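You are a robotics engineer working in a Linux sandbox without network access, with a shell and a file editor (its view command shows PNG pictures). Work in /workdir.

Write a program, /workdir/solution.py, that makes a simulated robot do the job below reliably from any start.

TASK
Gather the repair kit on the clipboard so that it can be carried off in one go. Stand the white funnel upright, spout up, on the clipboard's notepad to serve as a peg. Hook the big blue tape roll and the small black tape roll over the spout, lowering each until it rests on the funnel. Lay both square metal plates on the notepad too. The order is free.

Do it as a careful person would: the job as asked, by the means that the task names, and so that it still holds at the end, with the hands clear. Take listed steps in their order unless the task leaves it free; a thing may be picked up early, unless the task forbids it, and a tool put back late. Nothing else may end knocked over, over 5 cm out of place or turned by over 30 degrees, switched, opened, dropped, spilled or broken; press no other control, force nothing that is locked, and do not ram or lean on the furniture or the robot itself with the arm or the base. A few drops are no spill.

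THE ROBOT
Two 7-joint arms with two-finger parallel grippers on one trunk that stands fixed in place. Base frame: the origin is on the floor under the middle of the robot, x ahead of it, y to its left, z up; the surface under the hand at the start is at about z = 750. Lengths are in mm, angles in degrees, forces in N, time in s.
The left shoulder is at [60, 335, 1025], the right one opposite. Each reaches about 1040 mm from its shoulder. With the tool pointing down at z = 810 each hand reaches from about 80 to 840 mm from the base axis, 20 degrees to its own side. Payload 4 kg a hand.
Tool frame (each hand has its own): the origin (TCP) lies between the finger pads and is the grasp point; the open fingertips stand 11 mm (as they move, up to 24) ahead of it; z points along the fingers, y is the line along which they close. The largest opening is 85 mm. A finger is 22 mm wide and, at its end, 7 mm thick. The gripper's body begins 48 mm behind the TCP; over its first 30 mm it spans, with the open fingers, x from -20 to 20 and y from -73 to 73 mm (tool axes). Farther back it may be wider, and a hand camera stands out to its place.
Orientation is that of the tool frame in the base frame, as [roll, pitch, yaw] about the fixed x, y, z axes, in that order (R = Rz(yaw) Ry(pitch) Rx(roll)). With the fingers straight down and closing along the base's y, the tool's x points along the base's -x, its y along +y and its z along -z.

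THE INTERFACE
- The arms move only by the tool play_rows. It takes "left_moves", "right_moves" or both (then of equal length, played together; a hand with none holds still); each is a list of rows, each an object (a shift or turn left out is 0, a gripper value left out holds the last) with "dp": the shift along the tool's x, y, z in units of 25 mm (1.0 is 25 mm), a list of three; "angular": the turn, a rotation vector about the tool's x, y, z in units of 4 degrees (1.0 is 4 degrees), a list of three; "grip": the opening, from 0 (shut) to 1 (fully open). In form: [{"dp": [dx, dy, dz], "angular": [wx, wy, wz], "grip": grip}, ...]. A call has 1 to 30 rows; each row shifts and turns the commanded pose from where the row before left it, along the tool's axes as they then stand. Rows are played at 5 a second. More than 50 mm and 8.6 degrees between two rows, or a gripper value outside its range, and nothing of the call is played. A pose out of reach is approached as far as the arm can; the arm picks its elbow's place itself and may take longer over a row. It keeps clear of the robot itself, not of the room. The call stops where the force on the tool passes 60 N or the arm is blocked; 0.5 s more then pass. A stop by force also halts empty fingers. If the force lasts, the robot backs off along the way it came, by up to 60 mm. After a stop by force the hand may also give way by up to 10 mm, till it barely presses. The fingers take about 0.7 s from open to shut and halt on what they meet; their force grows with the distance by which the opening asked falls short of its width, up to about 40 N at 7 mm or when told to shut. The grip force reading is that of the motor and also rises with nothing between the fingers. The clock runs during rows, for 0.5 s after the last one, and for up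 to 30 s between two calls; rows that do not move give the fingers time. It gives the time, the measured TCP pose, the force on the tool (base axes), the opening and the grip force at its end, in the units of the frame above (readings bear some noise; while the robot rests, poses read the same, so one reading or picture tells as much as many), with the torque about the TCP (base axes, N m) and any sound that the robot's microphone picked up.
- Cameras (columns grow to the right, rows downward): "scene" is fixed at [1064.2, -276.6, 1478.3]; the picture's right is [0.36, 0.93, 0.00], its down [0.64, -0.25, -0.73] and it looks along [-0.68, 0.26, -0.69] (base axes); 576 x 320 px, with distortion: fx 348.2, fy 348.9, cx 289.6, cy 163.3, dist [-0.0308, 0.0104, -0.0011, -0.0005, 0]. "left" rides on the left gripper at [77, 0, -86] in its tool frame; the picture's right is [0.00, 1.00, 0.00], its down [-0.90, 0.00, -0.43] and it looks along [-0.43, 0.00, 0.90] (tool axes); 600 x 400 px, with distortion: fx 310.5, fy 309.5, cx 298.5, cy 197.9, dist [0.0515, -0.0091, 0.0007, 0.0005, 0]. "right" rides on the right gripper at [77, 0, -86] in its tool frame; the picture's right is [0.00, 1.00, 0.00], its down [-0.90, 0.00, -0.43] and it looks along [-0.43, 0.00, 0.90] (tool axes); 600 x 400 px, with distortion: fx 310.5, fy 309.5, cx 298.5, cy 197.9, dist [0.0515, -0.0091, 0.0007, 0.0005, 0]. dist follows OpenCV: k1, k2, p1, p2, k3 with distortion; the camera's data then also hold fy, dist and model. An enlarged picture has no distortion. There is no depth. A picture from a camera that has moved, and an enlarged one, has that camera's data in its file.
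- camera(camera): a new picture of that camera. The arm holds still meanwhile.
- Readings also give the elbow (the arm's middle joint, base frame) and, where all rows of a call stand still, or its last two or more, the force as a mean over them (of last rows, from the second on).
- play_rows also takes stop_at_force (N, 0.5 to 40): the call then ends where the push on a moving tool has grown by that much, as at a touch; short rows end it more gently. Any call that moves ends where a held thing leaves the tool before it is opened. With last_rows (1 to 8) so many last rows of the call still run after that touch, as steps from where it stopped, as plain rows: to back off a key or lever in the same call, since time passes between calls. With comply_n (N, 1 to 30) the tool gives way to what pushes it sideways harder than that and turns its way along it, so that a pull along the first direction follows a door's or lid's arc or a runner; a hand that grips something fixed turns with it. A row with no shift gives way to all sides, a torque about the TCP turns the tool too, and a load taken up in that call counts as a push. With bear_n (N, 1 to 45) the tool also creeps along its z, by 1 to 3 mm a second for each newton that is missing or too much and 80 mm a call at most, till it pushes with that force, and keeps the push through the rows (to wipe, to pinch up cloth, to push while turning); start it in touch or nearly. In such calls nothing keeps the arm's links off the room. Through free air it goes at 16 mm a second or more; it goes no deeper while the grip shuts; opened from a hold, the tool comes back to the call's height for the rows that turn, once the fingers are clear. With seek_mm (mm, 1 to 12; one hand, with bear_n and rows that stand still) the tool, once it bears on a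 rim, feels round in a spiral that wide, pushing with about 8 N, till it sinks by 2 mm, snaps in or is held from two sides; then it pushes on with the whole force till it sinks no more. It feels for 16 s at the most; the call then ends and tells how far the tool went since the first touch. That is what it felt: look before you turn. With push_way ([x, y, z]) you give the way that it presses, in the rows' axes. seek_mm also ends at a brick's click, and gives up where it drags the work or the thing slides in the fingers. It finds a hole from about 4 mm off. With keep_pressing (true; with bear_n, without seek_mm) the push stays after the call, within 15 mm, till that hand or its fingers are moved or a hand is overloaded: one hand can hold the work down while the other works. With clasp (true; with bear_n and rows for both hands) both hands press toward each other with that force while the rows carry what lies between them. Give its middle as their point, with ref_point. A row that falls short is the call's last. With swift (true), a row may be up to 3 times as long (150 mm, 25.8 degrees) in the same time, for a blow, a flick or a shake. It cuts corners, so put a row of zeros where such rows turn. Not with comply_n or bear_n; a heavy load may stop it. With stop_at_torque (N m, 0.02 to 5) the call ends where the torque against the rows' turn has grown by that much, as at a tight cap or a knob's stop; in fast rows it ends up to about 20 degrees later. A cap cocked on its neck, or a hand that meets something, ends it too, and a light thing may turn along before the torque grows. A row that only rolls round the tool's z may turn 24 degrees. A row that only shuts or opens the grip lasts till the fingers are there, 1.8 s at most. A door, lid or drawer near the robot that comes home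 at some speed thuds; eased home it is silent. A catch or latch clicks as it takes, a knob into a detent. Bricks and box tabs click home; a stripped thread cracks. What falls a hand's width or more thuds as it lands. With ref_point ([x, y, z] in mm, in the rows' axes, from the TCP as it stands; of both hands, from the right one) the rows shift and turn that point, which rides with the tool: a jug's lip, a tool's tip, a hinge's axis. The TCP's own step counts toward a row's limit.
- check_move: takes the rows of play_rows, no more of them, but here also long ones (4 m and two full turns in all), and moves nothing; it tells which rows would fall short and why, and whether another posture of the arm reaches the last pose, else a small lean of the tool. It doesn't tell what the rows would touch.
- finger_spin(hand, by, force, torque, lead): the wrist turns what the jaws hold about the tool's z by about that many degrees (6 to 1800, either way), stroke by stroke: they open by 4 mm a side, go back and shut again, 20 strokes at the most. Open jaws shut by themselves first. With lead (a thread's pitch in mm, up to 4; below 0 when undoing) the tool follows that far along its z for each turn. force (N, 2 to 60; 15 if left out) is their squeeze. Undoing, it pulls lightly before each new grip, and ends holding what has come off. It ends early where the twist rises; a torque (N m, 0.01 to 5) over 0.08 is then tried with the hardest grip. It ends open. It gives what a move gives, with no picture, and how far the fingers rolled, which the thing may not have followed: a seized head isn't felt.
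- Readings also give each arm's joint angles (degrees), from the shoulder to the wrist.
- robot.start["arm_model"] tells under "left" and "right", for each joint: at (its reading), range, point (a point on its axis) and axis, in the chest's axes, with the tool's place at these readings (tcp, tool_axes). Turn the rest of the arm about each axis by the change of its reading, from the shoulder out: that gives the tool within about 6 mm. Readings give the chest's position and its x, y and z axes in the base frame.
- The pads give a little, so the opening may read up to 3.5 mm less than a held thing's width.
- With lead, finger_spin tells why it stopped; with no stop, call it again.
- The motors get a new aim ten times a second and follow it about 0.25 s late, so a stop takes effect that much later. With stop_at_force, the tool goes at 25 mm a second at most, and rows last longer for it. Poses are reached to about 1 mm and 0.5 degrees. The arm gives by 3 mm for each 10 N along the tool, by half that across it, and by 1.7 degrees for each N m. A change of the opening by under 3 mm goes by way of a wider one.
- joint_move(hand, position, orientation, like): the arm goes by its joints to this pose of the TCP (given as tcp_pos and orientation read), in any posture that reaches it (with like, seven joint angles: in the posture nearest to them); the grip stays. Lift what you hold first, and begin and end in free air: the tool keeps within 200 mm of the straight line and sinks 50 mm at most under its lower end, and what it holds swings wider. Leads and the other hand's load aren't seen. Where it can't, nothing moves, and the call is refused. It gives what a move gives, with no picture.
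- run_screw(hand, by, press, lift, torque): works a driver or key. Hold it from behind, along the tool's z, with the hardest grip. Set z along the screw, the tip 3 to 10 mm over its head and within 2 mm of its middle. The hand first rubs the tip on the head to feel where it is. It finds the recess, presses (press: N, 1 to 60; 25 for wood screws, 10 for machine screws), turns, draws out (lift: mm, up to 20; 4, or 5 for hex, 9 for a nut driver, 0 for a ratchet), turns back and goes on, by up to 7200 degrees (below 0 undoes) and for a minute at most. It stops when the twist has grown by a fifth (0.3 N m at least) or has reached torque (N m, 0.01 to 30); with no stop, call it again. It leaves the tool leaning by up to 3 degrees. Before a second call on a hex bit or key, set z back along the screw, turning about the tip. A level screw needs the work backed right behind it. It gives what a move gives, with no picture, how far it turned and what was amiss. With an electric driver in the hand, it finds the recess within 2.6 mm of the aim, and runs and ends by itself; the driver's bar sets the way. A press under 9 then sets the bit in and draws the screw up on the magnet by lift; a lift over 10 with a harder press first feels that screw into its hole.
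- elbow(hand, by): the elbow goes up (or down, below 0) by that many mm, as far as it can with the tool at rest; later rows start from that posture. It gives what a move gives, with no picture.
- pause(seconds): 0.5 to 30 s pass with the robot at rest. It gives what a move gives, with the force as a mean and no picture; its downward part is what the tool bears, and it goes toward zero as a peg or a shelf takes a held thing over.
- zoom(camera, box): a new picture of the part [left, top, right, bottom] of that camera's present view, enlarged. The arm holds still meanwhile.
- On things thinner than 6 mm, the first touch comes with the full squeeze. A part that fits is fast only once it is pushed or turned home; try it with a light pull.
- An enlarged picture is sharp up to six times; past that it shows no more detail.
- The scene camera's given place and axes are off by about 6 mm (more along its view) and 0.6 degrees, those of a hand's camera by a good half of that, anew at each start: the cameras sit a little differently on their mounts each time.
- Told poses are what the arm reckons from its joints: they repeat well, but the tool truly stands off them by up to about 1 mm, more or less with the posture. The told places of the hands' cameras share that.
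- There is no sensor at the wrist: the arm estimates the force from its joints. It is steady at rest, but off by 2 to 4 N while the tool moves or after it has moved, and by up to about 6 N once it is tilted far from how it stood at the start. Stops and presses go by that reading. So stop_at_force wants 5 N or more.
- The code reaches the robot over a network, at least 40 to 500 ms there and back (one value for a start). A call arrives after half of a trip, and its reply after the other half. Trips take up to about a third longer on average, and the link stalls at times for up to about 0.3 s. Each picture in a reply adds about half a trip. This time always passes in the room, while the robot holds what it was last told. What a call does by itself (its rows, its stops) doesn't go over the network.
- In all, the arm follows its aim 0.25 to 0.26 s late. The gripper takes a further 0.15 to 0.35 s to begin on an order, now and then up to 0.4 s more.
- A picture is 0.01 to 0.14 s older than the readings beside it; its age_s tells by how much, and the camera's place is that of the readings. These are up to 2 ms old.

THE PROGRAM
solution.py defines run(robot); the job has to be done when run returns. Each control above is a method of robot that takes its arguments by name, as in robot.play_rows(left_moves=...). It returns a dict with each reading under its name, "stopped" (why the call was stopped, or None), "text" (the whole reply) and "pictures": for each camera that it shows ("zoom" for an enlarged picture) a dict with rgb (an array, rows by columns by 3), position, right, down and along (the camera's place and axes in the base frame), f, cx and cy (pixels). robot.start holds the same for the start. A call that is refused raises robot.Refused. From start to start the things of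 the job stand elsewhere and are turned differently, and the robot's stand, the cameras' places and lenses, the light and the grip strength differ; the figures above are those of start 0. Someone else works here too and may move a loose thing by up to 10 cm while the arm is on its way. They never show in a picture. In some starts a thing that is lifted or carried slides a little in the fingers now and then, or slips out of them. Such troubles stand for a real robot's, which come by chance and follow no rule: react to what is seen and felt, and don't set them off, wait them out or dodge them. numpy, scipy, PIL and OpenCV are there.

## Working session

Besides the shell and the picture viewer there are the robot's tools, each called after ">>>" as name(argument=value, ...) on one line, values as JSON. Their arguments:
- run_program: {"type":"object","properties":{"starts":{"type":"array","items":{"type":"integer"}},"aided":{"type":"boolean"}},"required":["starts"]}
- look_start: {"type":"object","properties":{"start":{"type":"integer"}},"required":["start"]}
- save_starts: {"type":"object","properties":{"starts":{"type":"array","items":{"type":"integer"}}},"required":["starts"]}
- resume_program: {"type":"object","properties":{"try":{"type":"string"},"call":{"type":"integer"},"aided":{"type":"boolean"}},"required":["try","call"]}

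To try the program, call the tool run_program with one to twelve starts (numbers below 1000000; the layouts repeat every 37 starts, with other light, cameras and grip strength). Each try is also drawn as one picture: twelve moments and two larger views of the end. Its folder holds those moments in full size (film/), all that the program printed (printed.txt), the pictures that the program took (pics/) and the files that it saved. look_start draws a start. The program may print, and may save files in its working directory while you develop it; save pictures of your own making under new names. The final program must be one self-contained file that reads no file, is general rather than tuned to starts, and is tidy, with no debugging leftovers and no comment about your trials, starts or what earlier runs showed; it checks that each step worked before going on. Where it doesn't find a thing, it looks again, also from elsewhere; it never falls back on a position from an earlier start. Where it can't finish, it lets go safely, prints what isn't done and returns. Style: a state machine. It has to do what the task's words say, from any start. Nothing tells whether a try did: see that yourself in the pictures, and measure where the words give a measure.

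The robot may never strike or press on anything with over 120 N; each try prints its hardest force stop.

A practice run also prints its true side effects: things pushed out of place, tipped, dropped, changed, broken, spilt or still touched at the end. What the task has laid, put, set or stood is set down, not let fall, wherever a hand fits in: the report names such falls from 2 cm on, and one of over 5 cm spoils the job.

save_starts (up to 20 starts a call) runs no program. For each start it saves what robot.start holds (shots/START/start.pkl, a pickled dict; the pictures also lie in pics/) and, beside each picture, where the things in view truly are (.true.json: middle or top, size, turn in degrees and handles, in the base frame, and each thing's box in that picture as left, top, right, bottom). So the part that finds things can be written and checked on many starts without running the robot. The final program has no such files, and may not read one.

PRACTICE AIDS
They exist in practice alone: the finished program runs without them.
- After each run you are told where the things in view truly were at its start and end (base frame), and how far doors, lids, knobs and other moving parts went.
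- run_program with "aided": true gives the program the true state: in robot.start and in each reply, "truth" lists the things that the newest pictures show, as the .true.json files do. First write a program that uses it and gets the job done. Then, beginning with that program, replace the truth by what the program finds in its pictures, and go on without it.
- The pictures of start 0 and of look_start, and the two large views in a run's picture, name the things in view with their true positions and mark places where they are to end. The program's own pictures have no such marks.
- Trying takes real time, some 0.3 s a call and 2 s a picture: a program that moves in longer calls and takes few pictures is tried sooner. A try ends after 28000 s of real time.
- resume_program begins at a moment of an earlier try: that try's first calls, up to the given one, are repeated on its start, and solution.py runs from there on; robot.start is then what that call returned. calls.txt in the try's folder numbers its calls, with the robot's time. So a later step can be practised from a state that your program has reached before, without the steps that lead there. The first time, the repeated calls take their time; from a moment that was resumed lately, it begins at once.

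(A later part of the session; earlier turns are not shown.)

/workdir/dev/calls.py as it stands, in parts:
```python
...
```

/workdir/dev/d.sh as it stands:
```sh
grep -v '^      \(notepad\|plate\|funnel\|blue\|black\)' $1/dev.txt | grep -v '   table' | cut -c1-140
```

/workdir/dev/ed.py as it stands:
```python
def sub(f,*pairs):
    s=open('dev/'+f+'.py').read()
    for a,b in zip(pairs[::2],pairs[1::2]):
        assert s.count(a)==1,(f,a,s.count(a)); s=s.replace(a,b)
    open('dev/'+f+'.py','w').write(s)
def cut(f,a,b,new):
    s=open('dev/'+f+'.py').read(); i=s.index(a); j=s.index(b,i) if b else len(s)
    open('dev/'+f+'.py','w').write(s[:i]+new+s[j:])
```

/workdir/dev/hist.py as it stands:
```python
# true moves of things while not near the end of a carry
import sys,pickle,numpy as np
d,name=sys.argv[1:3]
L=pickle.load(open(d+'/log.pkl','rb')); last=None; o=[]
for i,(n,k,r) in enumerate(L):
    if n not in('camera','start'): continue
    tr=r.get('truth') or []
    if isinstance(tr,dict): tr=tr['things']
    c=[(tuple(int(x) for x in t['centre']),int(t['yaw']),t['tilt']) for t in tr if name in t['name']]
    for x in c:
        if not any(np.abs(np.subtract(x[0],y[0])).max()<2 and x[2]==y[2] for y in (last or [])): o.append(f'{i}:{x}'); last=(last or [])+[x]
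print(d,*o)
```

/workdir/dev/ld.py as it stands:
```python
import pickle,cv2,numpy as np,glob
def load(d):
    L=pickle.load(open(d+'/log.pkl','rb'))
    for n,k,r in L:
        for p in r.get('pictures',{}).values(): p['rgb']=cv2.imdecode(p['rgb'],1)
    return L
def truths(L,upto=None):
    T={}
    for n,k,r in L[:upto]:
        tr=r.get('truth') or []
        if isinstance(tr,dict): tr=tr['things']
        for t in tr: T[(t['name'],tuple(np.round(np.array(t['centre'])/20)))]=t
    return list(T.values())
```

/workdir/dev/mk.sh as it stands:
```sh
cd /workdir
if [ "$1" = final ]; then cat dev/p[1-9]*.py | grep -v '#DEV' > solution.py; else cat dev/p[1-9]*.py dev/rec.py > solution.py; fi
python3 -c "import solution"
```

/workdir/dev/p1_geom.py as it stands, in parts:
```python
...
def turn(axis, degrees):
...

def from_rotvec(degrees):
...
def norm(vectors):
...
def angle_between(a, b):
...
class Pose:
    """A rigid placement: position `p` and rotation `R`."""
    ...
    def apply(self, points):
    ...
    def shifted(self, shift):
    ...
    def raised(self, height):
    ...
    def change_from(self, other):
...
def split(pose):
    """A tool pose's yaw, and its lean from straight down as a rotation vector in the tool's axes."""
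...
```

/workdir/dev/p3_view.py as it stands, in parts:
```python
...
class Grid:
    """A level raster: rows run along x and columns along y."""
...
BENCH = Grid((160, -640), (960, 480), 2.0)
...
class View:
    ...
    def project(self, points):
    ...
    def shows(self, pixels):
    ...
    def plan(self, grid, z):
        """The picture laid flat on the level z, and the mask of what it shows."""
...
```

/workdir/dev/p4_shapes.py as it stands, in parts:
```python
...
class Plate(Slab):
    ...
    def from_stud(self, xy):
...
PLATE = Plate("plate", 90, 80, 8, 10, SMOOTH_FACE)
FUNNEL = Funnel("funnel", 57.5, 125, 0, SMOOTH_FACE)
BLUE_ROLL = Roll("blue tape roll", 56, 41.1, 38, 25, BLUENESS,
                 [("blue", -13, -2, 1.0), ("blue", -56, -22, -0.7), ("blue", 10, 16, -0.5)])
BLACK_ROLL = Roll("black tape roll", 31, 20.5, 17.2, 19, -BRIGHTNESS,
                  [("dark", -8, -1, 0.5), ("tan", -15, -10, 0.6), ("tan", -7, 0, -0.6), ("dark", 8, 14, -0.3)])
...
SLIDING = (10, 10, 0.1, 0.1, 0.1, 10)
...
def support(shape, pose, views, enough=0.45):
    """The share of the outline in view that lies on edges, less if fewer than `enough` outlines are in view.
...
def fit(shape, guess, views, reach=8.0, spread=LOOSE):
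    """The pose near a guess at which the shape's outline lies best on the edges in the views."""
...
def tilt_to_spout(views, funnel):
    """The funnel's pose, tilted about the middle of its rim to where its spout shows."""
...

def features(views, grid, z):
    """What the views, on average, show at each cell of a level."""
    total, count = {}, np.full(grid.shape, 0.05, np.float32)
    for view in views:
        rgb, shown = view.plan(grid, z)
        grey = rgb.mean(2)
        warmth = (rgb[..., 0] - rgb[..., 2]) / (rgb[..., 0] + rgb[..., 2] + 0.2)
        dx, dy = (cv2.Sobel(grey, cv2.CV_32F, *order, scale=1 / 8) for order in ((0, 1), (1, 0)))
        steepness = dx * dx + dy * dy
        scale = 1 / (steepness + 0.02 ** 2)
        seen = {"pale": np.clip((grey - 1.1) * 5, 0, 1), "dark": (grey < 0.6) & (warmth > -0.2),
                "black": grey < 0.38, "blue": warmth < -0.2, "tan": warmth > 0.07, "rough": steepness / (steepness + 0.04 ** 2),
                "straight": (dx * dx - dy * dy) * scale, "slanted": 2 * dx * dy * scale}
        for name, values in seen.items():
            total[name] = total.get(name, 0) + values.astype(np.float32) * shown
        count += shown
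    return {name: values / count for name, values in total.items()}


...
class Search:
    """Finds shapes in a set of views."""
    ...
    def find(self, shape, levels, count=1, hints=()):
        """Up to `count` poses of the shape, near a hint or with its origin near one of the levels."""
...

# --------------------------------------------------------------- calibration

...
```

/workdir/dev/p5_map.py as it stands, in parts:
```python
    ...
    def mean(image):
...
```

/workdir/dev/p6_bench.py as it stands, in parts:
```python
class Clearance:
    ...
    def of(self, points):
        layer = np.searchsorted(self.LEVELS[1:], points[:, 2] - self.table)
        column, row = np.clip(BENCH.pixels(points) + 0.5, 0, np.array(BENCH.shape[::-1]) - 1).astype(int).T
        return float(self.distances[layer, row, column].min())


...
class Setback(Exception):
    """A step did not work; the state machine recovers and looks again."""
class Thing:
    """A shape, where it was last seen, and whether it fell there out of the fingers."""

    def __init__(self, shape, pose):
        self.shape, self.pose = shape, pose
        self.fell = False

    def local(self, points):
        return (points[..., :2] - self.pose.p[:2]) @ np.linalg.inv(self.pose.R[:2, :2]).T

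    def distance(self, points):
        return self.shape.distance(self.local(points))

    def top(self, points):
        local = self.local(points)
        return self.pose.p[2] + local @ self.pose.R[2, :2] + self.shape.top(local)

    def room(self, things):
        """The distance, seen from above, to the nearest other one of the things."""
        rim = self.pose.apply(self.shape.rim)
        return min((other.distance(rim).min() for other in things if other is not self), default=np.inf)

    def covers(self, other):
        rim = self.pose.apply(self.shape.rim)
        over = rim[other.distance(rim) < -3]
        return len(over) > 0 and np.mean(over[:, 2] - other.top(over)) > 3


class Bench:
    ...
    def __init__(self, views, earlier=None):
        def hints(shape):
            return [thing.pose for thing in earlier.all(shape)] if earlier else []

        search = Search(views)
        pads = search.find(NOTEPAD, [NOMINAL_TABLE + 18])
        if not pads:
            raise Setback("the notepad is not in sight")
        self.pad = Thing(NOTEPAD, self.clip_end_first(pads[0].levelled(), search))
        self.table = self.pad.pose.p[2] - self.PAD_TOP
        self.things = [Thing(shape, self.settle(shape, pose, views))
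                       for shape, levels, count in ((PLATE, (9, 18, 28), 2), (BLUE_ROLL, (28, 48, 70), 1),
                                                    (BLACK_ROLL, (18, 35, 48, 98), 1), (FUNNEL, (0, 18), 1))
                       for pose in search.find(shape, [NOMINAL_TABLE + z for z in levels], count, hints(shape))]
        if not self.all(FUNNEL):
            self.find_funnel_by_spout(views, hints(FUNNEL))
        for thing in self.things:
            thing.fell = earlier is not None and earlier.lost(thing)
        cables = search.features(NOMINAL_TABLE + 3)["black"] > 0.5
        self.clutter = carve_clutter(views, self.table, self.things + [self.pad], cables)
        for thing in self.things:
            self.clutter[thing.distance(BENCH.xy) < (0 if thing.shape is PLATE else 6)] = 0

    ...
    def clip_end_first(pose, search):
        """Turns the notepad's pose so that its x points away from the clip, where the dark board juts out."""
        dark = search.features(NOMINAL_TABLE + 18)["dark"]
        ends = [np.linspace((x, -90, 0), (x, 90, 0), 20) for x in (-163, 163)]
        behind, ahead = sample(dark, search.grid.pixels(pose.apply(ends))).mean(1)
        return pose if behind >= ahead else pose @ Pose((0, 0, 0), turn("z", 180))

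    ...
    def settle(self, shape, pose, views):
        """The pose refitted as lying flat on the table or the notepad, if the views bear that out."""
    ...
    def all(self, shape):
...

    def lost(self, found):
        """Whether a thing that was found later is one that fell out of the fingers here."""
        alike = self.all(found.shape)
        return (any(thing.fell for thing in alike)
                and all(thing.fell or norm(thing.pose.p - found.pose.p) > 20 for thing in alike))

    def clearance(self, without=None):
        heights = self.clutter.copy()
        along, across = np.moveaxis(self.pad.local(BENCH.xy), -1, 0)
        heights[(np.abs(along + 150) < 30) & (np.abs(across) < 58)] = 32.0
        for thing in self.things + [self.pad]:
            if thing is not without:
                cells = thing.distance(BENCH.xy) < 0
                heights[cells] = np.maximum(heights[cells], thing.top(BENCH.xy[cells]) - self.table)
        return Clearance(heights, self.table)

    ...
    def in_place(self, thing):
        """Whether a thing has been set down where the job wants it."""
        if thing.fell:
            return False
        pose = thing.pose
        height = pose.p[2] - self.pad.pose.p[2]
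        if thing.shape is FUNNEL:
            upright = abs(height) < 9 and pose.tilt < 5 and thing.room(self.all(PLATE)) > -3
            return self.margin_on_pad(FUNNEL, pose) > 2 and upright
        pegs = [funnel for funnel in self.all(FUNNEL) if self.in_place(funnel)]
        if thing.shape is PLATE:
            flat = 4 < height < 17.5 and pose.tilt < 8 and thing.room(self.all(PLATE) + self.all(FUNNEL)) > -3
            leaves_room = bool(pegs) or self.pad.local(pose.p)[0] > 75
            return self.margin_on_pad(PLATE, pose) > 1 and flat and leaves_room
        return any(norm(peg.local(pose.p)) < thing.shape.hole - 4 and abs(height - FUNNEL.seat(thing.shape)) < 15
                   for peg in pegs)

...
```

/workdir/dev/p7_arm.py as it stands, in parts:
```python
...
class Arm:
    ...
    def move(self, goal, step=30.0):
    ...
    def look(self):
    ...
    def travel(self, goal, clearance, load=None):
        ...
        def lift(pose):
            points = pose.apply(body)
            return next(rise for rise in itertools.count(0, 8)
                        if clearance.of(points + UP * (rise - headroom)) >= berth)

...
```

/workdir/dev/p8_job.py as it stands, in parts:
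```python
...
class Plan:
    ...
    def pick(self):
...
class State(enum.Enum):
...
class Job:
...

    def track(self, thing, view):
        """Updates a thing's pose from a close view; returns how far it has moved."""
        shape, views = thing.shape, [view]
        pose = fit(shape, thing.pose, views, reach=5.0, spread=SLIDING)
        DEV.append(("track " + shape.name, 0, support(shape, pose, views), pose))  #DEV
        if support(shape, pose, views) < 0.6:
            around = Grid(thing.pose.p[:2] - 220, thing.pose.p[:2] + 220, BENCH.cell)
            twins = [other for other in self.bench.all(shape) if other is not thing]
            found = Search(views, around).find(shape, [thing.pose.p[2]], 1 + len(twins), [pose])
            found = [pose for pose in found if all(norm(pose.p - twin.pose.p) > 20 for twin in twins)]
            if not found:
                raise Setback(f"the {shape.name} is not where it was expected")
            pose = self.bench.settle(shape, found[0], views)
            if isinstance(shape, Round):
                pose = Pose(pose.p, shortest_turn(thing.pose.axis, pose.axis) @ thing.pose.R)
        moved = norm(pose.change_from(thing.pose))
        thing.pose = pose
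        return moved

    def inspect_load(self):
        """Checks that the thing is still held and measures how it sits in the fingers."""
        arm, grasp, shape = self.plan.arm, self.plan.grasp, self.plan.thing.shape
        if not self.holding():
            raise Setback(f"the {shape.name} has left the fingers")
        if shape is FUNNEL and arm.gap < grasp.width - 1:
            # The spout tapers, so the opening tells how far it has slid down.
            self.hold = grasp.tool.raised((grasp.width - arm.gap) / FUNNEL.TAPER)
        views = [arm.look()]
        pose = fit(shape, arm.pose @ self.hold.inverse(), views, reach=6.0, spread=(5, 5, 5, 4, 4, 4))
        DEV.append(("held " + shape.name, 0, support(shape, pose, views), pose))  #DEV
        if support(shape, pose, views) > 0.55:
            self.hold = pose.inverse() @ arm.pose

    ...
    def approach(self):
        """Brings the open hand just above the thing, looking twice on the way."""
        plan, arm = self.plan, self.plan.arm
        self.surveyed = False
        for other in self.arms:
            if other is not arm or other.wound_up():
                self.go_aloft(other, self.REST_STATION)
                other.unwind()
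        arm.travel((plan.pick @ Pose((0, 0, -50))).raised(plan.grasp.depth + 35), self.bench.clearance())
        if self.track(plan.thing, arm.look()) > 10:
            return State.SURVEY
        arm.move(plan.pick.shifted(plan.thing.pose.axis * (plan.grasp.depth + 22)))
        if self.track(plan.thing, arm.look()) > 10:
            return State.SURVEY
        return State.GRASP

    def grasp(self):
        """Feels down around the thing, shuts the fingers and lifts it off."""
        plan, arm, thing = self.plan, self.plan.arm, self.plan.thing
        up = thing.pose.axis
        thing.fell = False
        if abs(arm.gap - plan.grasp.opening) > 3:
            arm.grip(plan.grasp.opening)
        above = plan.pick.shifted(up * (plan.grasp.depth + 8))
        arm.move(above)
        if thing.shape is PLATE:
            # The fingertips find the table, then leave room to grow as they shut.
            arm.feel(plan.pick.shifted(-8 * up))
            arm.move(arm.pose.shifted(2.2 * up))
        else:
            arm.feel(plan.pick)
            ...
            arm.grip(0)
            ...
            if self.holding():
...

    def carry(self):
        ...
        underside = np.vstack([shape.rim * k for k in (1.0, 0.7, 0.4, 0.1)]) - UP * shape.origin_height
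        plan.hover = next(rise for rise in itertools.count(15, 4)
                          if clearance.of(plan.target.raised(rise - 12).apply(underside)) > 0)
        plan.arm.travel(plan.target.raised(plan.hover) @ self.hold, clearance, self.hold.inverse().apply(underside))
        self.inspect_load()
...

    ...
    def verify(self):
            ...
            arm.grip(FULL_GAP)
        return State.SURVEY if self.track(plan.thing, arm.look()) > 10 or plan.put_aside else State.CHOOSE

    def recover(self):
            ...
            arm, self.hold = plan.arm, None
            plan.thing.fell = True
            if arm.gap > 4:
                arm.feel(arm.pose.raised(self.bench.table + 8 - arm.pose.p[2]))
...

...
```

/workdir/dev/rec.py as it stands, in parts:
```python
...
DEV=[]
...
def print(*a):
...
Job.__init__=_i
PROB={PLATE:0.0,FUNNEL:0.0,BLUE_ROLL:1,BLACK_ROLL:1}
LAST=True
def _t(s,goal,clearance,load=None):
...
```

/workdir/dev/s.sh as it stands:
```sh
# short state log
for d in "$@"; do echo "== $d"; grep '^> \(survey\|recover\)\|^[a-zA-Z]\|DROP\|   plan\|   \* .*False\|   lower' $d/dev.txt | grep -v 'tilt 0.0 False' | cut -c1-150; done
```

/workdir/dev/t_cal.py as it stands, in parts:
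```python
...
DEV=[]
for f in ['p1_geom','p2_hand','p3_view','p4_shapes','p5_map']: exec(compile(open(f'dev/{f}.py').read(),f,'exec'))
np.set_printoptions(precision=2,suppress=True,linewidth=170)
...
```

```bash
cd /workdir; for s in 30 32 33; do sh dev/s.sh runs/014_start$s | grep -v '^carry: sim' | head -42; python3 dev/hist.py runs/014_start$s 'masking tape'; python3 dev/hist.py runs/014_start$s 'insulating tape'; done 2>&1 | cut -c1-700; sh dev/d.sh runs/014_start30 | grep -A3 'approach call' | grep track | tail -12
```

```text
== runs/014_start30
> survey call 1 t 0.0
   plan plate left cost 0.0 [0.  0.  7.2] yaw -176 [ 0. -0.  0.] -> [ 333.  -221.   774.6] yaw -176 cpu 0.2
   lower True -2.4
   plan plate left cost 0.3 [0.  0.  7.2] yaw 32 [-0. -0.  0.] -> [ 432.8 -214.7  774.6] yaw 4 cpu 0.2
   lower True -2.9
   plan funnel right cost 0.1 [  0.   0. 106.] yaw -61 [-0.  0.  0.] -> [ 391.  -346.6  766.6] yaw -66 cpu 0.2
carry: stopped in row 9 (right hand): the held thing left the tool; the commanded pose is now the measured one
> recover call 70 t 126.2
> survey call 72 t 128.2
   plan funnel right cost 0.1 [  0.   0. 106.] yaw -80 [0. 0. 0.] -> [ 391.1 -346.7  766.3] yaw -86 cpu 0.2
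   lower True 1.2
   plan blue tape roll left cost 0.0 [-35.9  31.8  11.3] yaw 60 [ 0. 27.  0.] -> [ 391.7 -346.8  823.8] yaw 60 cpu 0.2
   DROP blue tape roll 21 21 [ 394.2 -205.9  857.9]
> recover call 128 t 242.9
> survey call 130 t 244.9
   * blue tape roll [ 394.8 -122.6  785.4] tilt 10.7 False
   plan blue tape roll right cost 0.2 [ 44.6 -17.6  11.3] yaw -100 [-1.9 16.4  0. ] -> [ 391.7 -346.9  823.9] yaw -100 cpu 0.2
   lower True 1.0
   plan black tape roll right cost 0.0 [ 0.5 -2.6  4.5] yaw -80 [ 0. 12.  0.] -> [ 391.7 -346.9  847.3] yaw -80 cpu 0.2
   DROP black tape roll 23 23 [ 391.1 -347.8  932.8]
> recover call 188 t 362.8
> survey call 190 t 364.8
   * black tape roll [ 391.3 -346.8  846.7] tilt 8.5 False
   plan black tape roll left cost 1.5 [1.3 7.1 5.6] yaw 80 [ 0.1 19.5  0. ] -> [ 391.6 -342.3  846.9] yaw 80 cpu 0.2
> survey call 215 t 426.7
   * black tape roll [ 391.4 -346.9  847.1] tilt 8.7 False
   plan black tape roll left cost 1.5 [1.3 7.1 5.6] yaw 80 [ 0.3 19.3  0. ] -> [ 391.8 -342.1  847.3] yaw 80 cpu 0.1
> survey call 239 t 488.5
   * black tape roll [ 391.3 -346.8  847.1] tilt 8.5 False
   plan black tape roll left cost 1.5 [1.3 7.1 5.6] yaw 80 [ 0.3 19.5  0. ] -> [ 391.6 -342.1  847.2] yaw 80 cpu 0.1
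> survey call 263 t 549.6
   * black tape roll [ 391.3 -346.9  846.8] tilt 9.1 False
   plan black tape roll left cost 1.7 [1.3 7.1 5.6] yaw 80 [ 0.2 18.9  0. ] -> [ 391.5 -342.2  847.2] yaw 80 cpu 0.1
> survey call 287 t 611.2
   * black tape roll [ 391.2 -346.9  846.3] tilt 8.6 False
   plan black tape roll left cost 1.7 [1.3 7.1 5.6] yaw 80 [ 0.3 19.4  0. ] -> [ 391.7 -342.   846.6] yaw 80 cpu 0.1
> survey call 311 t 672.1
   * black tape roll [ 391.  -346.8  846.7] tilt 8.4 False
   plan black tape roll left cost 1.6 [1.3 7.1 5.6] yaw 80 [ 0.2 19.6  0. ] -> [ 391.3 -342.   847. ] yaw 80 cpu 0.2
> survey call 335 t 733.2
   * black tape roll [ 391.1 -346.9  846.3] tilt 8.5 False
runs/014_start30 0:((399, -49, 762), 95, 0) 123:((399, -47, 778), 97, 0) 133:((395, -125, 772), 104, 10) 161:((396, -129, 789), 109, 11) 163:((391, -347, 926), 99, 0) 165:((404, -342, 927), 99, 0) 173:((392, -345, 811), 97, 3) 1277:((393, -344, 811), 96, 2)
runs/014_start30 0:((525, 39, 759), -105, 0) 183:((525, 39, 775), -105, 0) 193:((392, -346, 837), -94, 9) 1277:((392, -346, 853), -94, 9) 1279:((392, -342, 925), -92, 0) 1281:((396, -325, 924), -92, 0) 1288:((393, -341, 837), -87, 3)
== runs/014_start32
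> survey call 1 t 0.0
   plan plate left cost 0.4 [0.  0.  7.2] yaw 157 [-0. -0.  0.] -> [ 432.6 -221.3  774.1] yaw -176 cpu 0.2
   lower True -1.6
   plan plate right cost 0.7 [0.  0.  7.2] yaw -108 [ 0. -0.  0.] -> [ 532.5 -215.2  774.1] yaw -176 cpu 0.2
   lower True -1.2
   plan funnel right cost 0.4 [ -1.6   0.  108. ] yaw -180 [ 0. 15.  0.] -> [ 490.5 -347.   766.1] yaw 174 cpu 0.2
   lower True 1.3
   plan blue tape roll right cost 0.0 [47.9 -1.2 11.3] yaw -80 [ 0. 27.  0.] -> [ 490.9 -346.9  823.6] yaw -80 cpu 0.2
   DROP blue tape roll 18 18 [ 491.4 -345.7  939.3]
> recover call 92 t 162.2
> survey call 94 t 164.3
   * blue tape roll [ 498.5 -345.   823.8] tilt 3.8 False
   plan blue tape roll right cost 15.7 [39.  30.  15.3] yaw -41 [ 3.2 29.3  0. ] -> [ 494.9 -345.9  823.5] yaw -60 cpu 0.6
   lower True 1.6
   plan black tape roll right cost 0.1 [-2.7  0.   4.5] yaw 180 [ 0. 12.  0.] -> [ 490.9 -348.4  846.8] yaw 180 cpu 0.1
   DROP black tape roll 26 26 [ 492.3 -349.4  933. ]
> recover call 153 t 288.4
> survey call 155 t 290.5
   * black tape roll [ 492.  -348.4  846. ] tilt 3.6 False
   plan black tape roll right cost 1.9 [ 3.6 -6.3  5.6] yaw -61 [ 2.4 30.8  0. ] -> [ 489.6 -348.2  846.5] yaw -80 cpu 0.2
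   lower True 0.6
   plan black tape roll right cost 1.9 [ 3.6 -6.3  5.6] yaw -81 [ 4.4 25.2  0. ] -> [ 490.1 -346.7  846.5] yaw -80 cpu 0.0
> survey call 199 t 387.0
   plan black tape roll right cost 1.9 [ 3.6 -6.3  5.6] yaw -81 [ 4.4 25.2  0. ] -> [ 490.1 -346.7  846.5] yaw -80 cpu 0.0
The repair kit is gathered on the clipboard.
runs/014_start32 0:((480, -70, 762), 90, 0) 87:((482, -73, 779), 93, 1) 97:((498, -345, 811), 97, 4) 120:((491, -346, 811), 97, 2) 126:((494, -348, 827), 102, 4) 128:((494, -346, 925), 90, 0) 130:((502, -335, 925), 90, 0) 138:((490, -347, 812), 90, 0)
runs/014_start32 0:((662, 91, 759), -141, 0) 148:((662, 92, 775), -141, 0) 158:((491, -348, 837), -139, 4) 187:((491, -347, 853), -139, 4) 189:((489, -347, 924), -159, 0) 191:((489, -342, 924), -159, 0) 198:((489, -346, 837), -159, 0)
== runs/014_start33
> survey call 1 t 0.0
   plan plate left cost 0.3 [0.  0.  7.2] yaw 37 [-0. -0.  0.] -> [ 382.8 -220.1  774.7] yaw 3 cpu 0.2
> survey call 28 t 75.7
   plan plate left cost 0.2 [0.  0.  7.2] yaw -158 [ 0. -0.  0.] -> [ 383.4 -220.   775.3] yaw -177 cpu 0.2
   lower True -2.0
   plan plate right cost 0.3 [0.  0.  7.2] yaw -143 [ 0. -0.  0.] -> [ 483.2 -214.   775.3] yaw -177 cpu 0.2
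   lower True -1.0
   plan funnel right cost 0.1 [  0.   0. 106.] yaw -59 [-0.  0.  0.] -> [ 441.  -345.8  767.3] yaw -67 cpu 0.2
carry: the right arm fell short of its goal
> recover call 97 t 239.0
carry: the right arm fell short of its goal
> recover call 100 t 246.9
> survey call 104 t 253.0
   plan funnel right cost 0.1 [  0.   0. 106.] yaw -80 [-0.  0.  0.] -> [ 440.5 -345.9  766.8] yaw -87 cpu 0.3
   lower True 1.9
   plan blue tape roll left cost 0.2 [-35.9  31.8  11.3] yaw 60 [-0. 27.  0.] -> [ 444.6 -341.8  824.3] yaw 60 cpu 0.2
   DROP blue tape roll 18 18 [ 444.7 -340.9  939.6]
> recover call 160 t 396.8
> survey call 162 t 399.6
   * blue tape roll [ 445.6 -335.8  825.9] tilt 6.4 False
   plan blue tape roll left cost 5.5 [36.3 33.2 15.3] yaw 122 [-6.6 27.   0. ] -> [ 440.3 -341.4  824.3] yaw 120 cpu 0.2
   lower True 0.9
   plan black tape roll right cost 0.5 [-3.6 -6.3  5.6] yaw -120 [-0. 28.  0.] -> [ 439.8 -336.9  847.7] yaw -120 cpu 0.2
   DROP black tape roll 22 22 [ 439.5 -336.6  933.1]
> recover call 221 t 547.2
> survey call 223 t 550.0
   * black tape roll [ 437.9 -336.4  847.8] tilt 3.3 False
   plan black tape roll left cost 1.2 [-3.6  6.3  5.6] yaw 120 [ 1.5 31.   0. ] -> [ 439.4 -337.9  847.7] yaw 120 cpu 0.2
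> survey call 247 t 621.7
   * black tape roll [ 437.8 -336.4  847.9] tilt 3.4 False
   plan black tape roll left cost 1.2 [-3.6  6.3  5.6] yaw 119 [ 1.6 31.   0. ] -> [ 439.1 -338.1  847.5] yaw 120 cpu 0.2
   lower True -0.9
   plan black tape roll left cost 1.2 [-3.6  6.3  5.6] yaw 120 [-0. 28.  0.] -> [ 438.6 -337.6  847.5] yaw 120 cpu 0.0
> survey call 289 t 727.2
   plan black tape roll left cost 1.2 [-3.6  6.3  5.6] yaw 120 [-0. 28.  0.] -> [ 438.6 -337.6  847.5] yaw 120 cpu 0.0
The repair kit is gathered on the clipboard.
runs/014_start33 0:((348, -66, 762), -164, 0) 155:((349, -63, 778), -161, 0) 165:((444, -337, 813), -156, 6) 187:((444, -339, 813), -156, 6) 193:((444, -335, 829), -160, 7) 195:((441, -341, 927), -155, 0) 197:((454, -340, 926), -155, 0) 205:((440, -338, 812), -155, 0) 277:((439, -338, 812), -154, 1)
runs/014_start33 0:((746, -81, 759), -137, 0) 216:((745, -80, 775), -136, 0) 226:((438, -337, 837), -132, 4) 277:((438, -337, 853), -132, 3) 279:((439, -339, 926), -132, 1) 281:((445, -343, 925), -133, 1) 288:((440, -338, 837), -133, 1)
      track black tape roll 0 0.54 [ 391.5 -345.8  846.8] tilt 8.9
      track black tape roll 0 0.49 [ 391.3 -345.7  846.5] tilt 8.5
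      track black tape roll 0 0.53 [ 391.2 -346.1  846.9] tilt 8.9
      track black tape roll 0 0.49 [ 391.3 -345.8  846.9] tilt 9.0
      track black tape roll 0 0.52 [ 391.4 -345.9  846.7] tilt 8.7
      track black tape roll 0 0.52 [ 391.3 -345.8  846.9] tilt 8.8
      track black tape roll 0 0.47 [ 391.5 -345.9  846.8] tilt 8.6
      track black tape roll 0 0.51 [ 391.4 -345.9  846.9] tilt 8.9
      track black tape roll 0 0.5 [ 391.6 -345.8  846.7] tilt 8.8
      track black tape roll 0 0.52 [ 391.2 -346.   846.7] tilt 8.9
      track black tape roll 0 0.73 [ 391.1 -347.1  846.1] tilt 8.5
      track black tape roll 0 0.84 [ 391.3 -347.1  846.1] tilt 8.5
```

```bash
cd /workdir && python3 dev/calls.py runs/014_start33 86-105; python3 dev/hist.py runs/014_start33 funnel; python3 dev/calls.py runs/014_start30 66-72; python3 dev/hist.py runs/014_start30 funnel; python3 - <<'E'
import sys; sys.path.insert(0,'dev')
from off import *
L=pickle.load(open('runs/014_start33/log.pkl','rb'))
for i in (94,96,99,100): print(i,L[i][2]['right_joint angles'],L[i][2]['right_orientation'])
def path(L,i,h):
    j=i-1
    while h+'_tcp_pos' not in L[j][2]: j-=1
    p=Pose(L[j][2][h+'_tcp_pos'],turn('xyz',L[j][2][h+'_orientation']))
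    for r in L[i][1][h+'_moves']:
        p=p@Pose(np.array(r.get('dp',[0,0,0]))*25,from_rotvec(np.array(r.get('angular',[0,0,0]))*4)); print(p.p.round(),round(split(p)[0]),end='; ')
    print()
path(L,96,'right'); path(L,99,'right')
E
```

```text
86 play_ r 19 []  t 219.0 [ 684.2 -216.   981.1] f [ 0.2 -1.1 -0.9] gap 85.3 0.0 
87 camera right
88 play_ r 4 []  t 221.5 [ 684.1 -215.9  919.3] f [-0.3 -0.4  1.2] gap 85.3 0.0 
89 camera right
90 play_ r 1 [45]  t 224.2 [ 684.1 -215.8  919.6] f [-0.4 -0.4  0.6] gap 45.4 0.0 
91 play_ r 2 []  t 225.5 [ 682.7 -215.8  905.4] f [ 0.6 -0.6  0.1] gap 45.4 0.2 
92 play_ r 17 [] F t 229.9 [ 682.9 -215.5  857.4] f [ 1.5 -1.3  0.3] gap 45.4 0.0 
93 play_ r 1 [0]  t 232.2 [ 682.9 -215.5  857.1] f [ 1.2 -0.1  0.2] gap 17.6 24.8 
94 play_ r 4 []  t 234.0 [ 682.7 -215.2  874. ] f [ 0.1 -0.4  0.5] gap 17.3 24.8 
95 camera right
96 play_ r 16 []  t 239.0 [ 443.3 -346.4  902.5] f [ 1.1  0.  22.2] gap 15.1 24.6 
97 play_ r 1 [0]  t 240.2 [ 443.3 -346.4  902.5] f [ 0.9 -0.3 22.2] gap 15.1 25.0 
98 camera right
99 play_ r 23 []  t 246.9 [497.7  85.2 891.6] f [ 0.5 -1.2  3.7] gap 14.8 24.8 
100 play_ r 1 [0]  t 248.1 [497.7  85.2 891.6] f [ 0.4 -1.   3.6] gap 14.8 24.5 
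101 play_ r 30 [] F t 249.8 [497.4  85.7 891.6] f [-0.2 -0.6  0.1] gap 14.8 24.7 row 4 (right hand): the force on the tool changed by as muc
102 play_ r 1 [27]  t 251.4 [497.3  84.7 891.5] f [ 1.4 -1.1  0. ] gap 27.4 0.1 
103 play_ r 3 []  t 253.0 [497.6  84.7 931.7] f [ 1.1 -0.9  1.3] gap 27.4 0.0 
104 play_ r 15 []  t 257.2 [ 437.1 -270.7 1088.2] f [ 1.7 -0.2  0.3] gap 27.4 0.1 
105 play_ r 1 [85]  t 259.1 [ 437.  -270.7 1088.8] f [ 0.2 -1.1  0.7] gap 85.3 0.1 

runs/014_start33 0:((693, -217, 812), -9, 0) 95:((692, -218, 823), -12, 0) 98:((453, -351, 828), -21, 0) 107:((508, 78, 812), -15, 0) 135:((508, 79, 828), -15, 0) 137:((450, -350, 841), -22, 0) 144:((454, -345, 828), -22, 0) 165:((450, -343, 828), -22, 0) 187:((450, -345, 828), -22, 0) 193:((449, -341, 828), -24, 0)
66 play_ r 1 [0]  t 122.1 [ 615.6 -201.8  857.1] f [ 0.8  2.1 -0.1] gap 17.5 40.7 
67 play_ r 4 []  t 123.5 [ 615.8 -201.6  873.6] f [ 1.  -1.  -1.8] gap 17.5 40.9 
68 camera right
69 play_ r 15 []  t 126.2 [ 506.2 -273.3  913.3] f [ 1.1 -0.7 -1.3] gap 0.0 33.8 row 9 (right hand): the held thing left the tool; the comma
70 play_ r 1 [0]  t 127.0 [ 506.5 -271.4  913.6] f [ 0.4  0.6 -0.9] gap 0.0 33.3 
71 play_ r 3 []  t 128.2 [ 506.7 -271.9  943.8] f [-0.2 -1.4 -1.3] gap 0.0 33.2 
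72 play_ r 8 []  t 130.6 [ 424.1 -312.3 1090. ] f [ 0.4 -1.1 -1.4] gap 0.0 32.9 

runs/014_start30 0:((624, -205, 812), -21, 0) 68:((625, -205, 829), -21, 0) 75:((570, -233, 814), -18, 2) 103:((570, -233, 830), -18, 2) 105:((400, -351, 841), -27, 0) 112:((400, -351, 828), -27, 0) 173:((401, -347, 828), -26, 0)
94 [-6.1, 59.6, -45.9, 54.6, 39.5, 78.5, 89.8] [179.9, 0.3, 120.4]
96 [-42.0, 31.4, -56.1, 110.0, 31.7, 54.8, 84.3] [179.2, 0.0, 113.2]
99 [25.7, 54.9, -44.4, 61.0, 36.6, 77.5, 55.1] [-179.6, 1.0, 119.9]
100 [25.7, 54.9, -44.4, 61.0, 36.6, 77.5, 55.1] [-179.6, 1.0, 119.8]
[ 683. -215.  874.] -60; [ 663. -226.  874.] -60; [ 652. -232.  890.] -61; [ 642. -237.  906.] -61; [ 622. -248.  914.] -61; [ 602. -259.  922.] -62; [ 582. -270.  922.] -63; [ 562. -281.  922.] -63; [ 542. -292.  922.] -64; [ 521. -303.  922.] -64; [ 501. -314.  914.] -65; [ 481. -325.  914.] -66; [ 461. -336.  914.] -66; [ 441. -347.  914.] -67; [ 441. -347.  893.] -67; [ 441. -347.  893.] -67; 
[ 443. -346.  921.] -67; [ 443. -346.  940.] -67; [ 446. -322.  940.] -66; [ 450. -298.  940.] -66; [ 453. -275.  940.] -66; [ 456. -251.  940.] -65; [ 459. -227.  940.] -65; [ 462. -203.  940.] -65; [ 465. -179.  940.] -64; [ 468. -155.  940.] -64; [ 471. -131.  940.] -63; [ 475. -107.  940.] -63; [478. -83. 940.] -63; [481. -59. 932.] -62; [484. -35. 932.] -62; [487. -11. 932.] -61; [489.   1. 916.] -61; [490.  13. 900.] -61; [493.  37. 900.] -61; [496.  61. 900.] -60; [500.  85. 900.] -60; [500.  85. 900.] -60; [500.  85. 900.] -60; 
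```

```bash
cd /workdir && cat > /tmp/e.py <<'E'
import sys; sys.path.insert(0,'dev')
from ed import *
sub('p6_bench',
'''        self.fell = False
''','',
'''    """A shape, where it was last seen, and whether it fell there out of the fingers."""''','''    """A shape and where it was last seen."""''',
'''        for thing in self.things:
            thing.fell = earlier is not None and earlier.lost(thing)
''','',
'''        """Whether a thing has been set down where the job wants it."""
        if thing.fell:
            return False
''','''        """Whether a thing is where the job wants it."""
''')
cut('p6_bench','    def lost(','    def clearance(','')
sub('p7_arm','itertools.count(0, 8)','itertools.count(0, 5)')
sub('p8_job',
'''        thing.fell = False
''','',
'''            plan.thing.fell = True
''','',
'''        plan.hover = next(rise for rise in itertools.count(15, 4)
                          if clearance.of(plan.target.raised(rise - 12).apply(underside)) > 0)
''','''        room_to_slide = 9 + plan.grasp.depth / 2
        plan.hover = room_to_slide + next(rise for rise in itertools.count(3, 4)
                                          if clearance.of(plan.target.raised(rise).apply(underside)) > 0)
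''',
'''        if self.track(plan.thing, arm.look()) > 10:
            return State.SURVEY
        arm.move(plan.pick.shifted(plan.thing.pose.axis * (plan.grasp.depth + 22)))
        if self.track(plan.thing, arm.look()) > 10:
            return State.SURVEY
''','''        self.track()
        arm.move(plan.pick.shifted(plan.thing.pose.axis * (plan.grasp.depth + 22)))
        self.track()
''',
'''        return State.SURVEY if self.track(plan.thing, arm.look()) > 10 or plan.put_aside else State.CHOOSE
''','''        self.track()
        return State.SURVEY if plan.put_aside else State.CHOOSE
''',
'25, 500','20, 300')
cut('p8_job','    def track(','    def inspect_load(','''    def track(self):
        """Corrects the planned thing's pose from a close view, and checks that it is still about there."""
        thing, views = self.plan.thing, [self.plan.arm.look()]
        shape = thing.shape
        pose = fit(shape, thing.pose, views, reach=5.0, spread=SLIDING)
        DEV.append(("track " + shape.name, 0, support(shape, pose, views), pose))  #DEV
        if support(shape, pose, views) < 0.6:
            around = Grid(thing.pose.p[:2] - 130, thing.pose.p[:2] + 130, BENCH.cell)
            found = Search(views, around).find(shape, [thing.pose.p[2]], 2, [pose])
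            pose = next((self.bench.settle(shape, one, views) for one in found if norm(one.p - thing.pose.p) < 15), None)
        if pose is None or np.hypot(norm(pose.p - thing.pose.p), angle_between(pose.axis, thing.pose.axis)) > 10:
            self.failed.append(self.plan.pick)
            raise Setback(f"the {shape.name} is not where it was expected")
        thing.pose = pose

''')
E
python3 /tmp/e.py; grep -n "isinstance(shape, Round)" dev/p*.py
```

```text
(no output)
```

```bash
cd /workdir && cat > /tmp/e.py <<'E'
import sys; sys.path.insert(0,'dev')
from ed import *
cut('p4_shapes','def features(','# --------------------------------------------------------------- calibration','''def best_fit(shape, guess, views, enough=0.45):
    """The best (support, pose) among fits that keep near a guess and fits that reach farther."""
    poses = [fit(shape, guess, views, reach) for reach in (3.5, 9.0)]
    if shape is FUNNEL and len(views) > 1:
        poses.append(fit(shape, tilt_to_spout(views, poses[-1]), views, 5.0))
    return max(((support(shape, pose, views, enough), pose) for pose in poses), key=first)


def features(views, z):
    """What the views, on average, show at each cell of a level."""
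    total, count = {}, np.full(BENCH.shape, 0.05, np.float32)
    for view in views:
        rgb, shown = view.plan(BENCH, z)
        grey = rgb.mean(2)
        warmth = (rgb[..., 0] - rgb[..., 2]) / (rgb[..., 0] + rgb[..., 2] + 0.2)
        dx, dy = (cv2.Sobel(grey, cv2.CV_32F, *order, scale=1 / 8) for order in ((0, 1), (1, 0)))
        steepness = dx * dx + dy * dy
        scale = 1 / (steepness + 0.02 ** 2)
        seen = {"pale": np.clip((grey - 1.1) * 5, 0, 1), "dark": (grey < 0.6) & (warmth > -0.2),
                "black": grey < 0.38, "blue": warmth < -0.2, "tan": warmth > 0.07,
                "rough": steepness / (steepness + 0.04 ** 2),
                "straight": (dx * dx - dy * dy) * scale, "slanted": 2 * dx * dy * scale}
        for name, values in seen.items():
            total[name] = total.get(name, 0) + values.astype(np.float32) * shown
        count += shown
    return {name: values / count for name, values in total.items()}


def likeness(shape, yaw, maps):
    """How much the surroundings of each cell look like the shape, turned by `yaw`."""
    size = np.ceil((shape.radius + 30) / BENCH.cell) * BENCH.cell
    xy = Grid((-size, -size), (size, size), BENCH.cell).xy @ turn("z", yaw)[:2, :2]
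    distance = shape.distance(xy)
    plain = PLATE.from_stud(xy) > 11 if shape is PLATE else True
    dx, dy = np.gradient(distance, BENCH.cell)
    kernels = {}
    for feature, inner, outer, weight in shape.bands:
        band = (distance >= inner) & (distance <= outer) & plain
        terms = {"straight": dx * dx - dy * dy, "slanted": 2 * dx * dy} if feature == "edge" else {feature: 1}
        for name, factor in terms.items():
            kernels[name] = kernels.get(name, 0) + band * factor * weight / band.sum()
    return sum(cv2.filter2D(maps[name], -1, kernel.astype(np.float32), borderType=cv2.BORDER_CONSTANT)
               for name, kernel in kernels.items())


class Search:
    """Finds shapes anywhere on the bench in a set of views."""

    def __init__(self, views):
        self.views = views
        self.features = functools.lru_cache(maxsize=None)(lambda z: features(views, z))

    def guesses(self, shape, z, count):
        scores = np.array([likeness(shape, yaw, self.features(z)) for yaw in shape.yaws])
        best = scores.max(0)
        for _ in range(count):
            cell = np.unravel_index(best.argmax(), best.shape)
            if best[cell] < 0.2:
                return
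            yaw = shape.yaws[scores[(slice(None),) + cell].argmax()]
            yield float(best[cell]), Pose(np.append(BENCH.xy[cell], z), turn("z", yaw))
            best[norm(BENCH.xy - BENCH.xy[cell]) < 30] = 0

    def find(self, shape, levels, count=1, hints=()):
        """Up to `count` poses of the shape, near a hint or with its origin near one of the levels."""
        guesses = sorted((g for z in levels for g in self.guesses(shape, z, count + 2)), key=first)[::-1]
        fits = []
        for score, guess in [(0.6, hint) for hint in hints] + guesses[:3 * count + len(levels)]:
            views = [view for view in self.views if view.shows(view.project(guess.apply(shape.rim))).mean() > 0.2]
            backing, pose = best_fit(shape, guess, views, enough=1.6)
            DEV.append((shape.name, round(score, 2), round(backing, 2), pose))  #DEV
            expected = any(norm(pose.p - hint.p) < 5 for hint in hints)
            if backing > (0.6 if shape is PLATE and not expected else 0.5) and pose.tilt < 40:
                fits.append((backing + 0.3 * score, pose))
        found = []
        for _, pose in sorted(fits, key=first, reverse=True):
            if all(norm(pose.p - other.p) > 25 for other in found):
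                found.append(pose)
        return found[:count]


''')
sub('p6_bench','search.grid.pixels','BENCH.pixels')
cut('p8_job','''        pose = fit(shape, thing.pose, views, reach=5.0, spread=SLIDING)''','            self.failed.append(self.plan.pick)','''        pose = fit(shape, thing.pose, views, reach=5.0, spread=SLIDING)
        backing = support(shape, pose, views)
        DEV.append(("track " + shape.name, 0, backing, pose))  #DEV
        if backing < 0.6:
            backing, pose = best_fit(shape, pose, views)
            pose = self.bench.settle(shape, pose, views)
            DEV.append(("retrack " + shape.name, 0, backing, pose))  #DEV
        if backing < 0.5 or norm(pose.change_from(thing.pose)) > 10:
''')
sub('rec','PROB={PLATE:0.0,FUNNEL:0.0,BLUE_ROLL:1,BLACK_ROLL:1}\nLAST=True','PROB={PLATE:0.5,FUNNEL:0.4,BLUE_ROLL:.5,BLACK_ROLL:.5}\nLAST=False')
E
python3 /tmp/e.py; sed -i 's/^DROPS=.*/DROPS=0/' dev/rec.py; sh dev/mk.sh; python3 dev/t6.py runs/013_start26:374 runs/009_start0
```

```text
/013_start26 374 8s |not 0.98 (0.67) |pla 0.89 0.78 |fun 0.55 |blu 0.95 |bla MISSING[90]
s/009_start0 20 10s |not 0.98 (0.56) |pla 0.97 0.99 |fun 0.81 |blu 0.99 |bla 0.95 (0.48)
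s/009_start0 143 8s |not 0.99 (0.56) |pla 0.86 0.84 |fun 0.53 |blu 0.97 |bla 0.85 (0.45)
```

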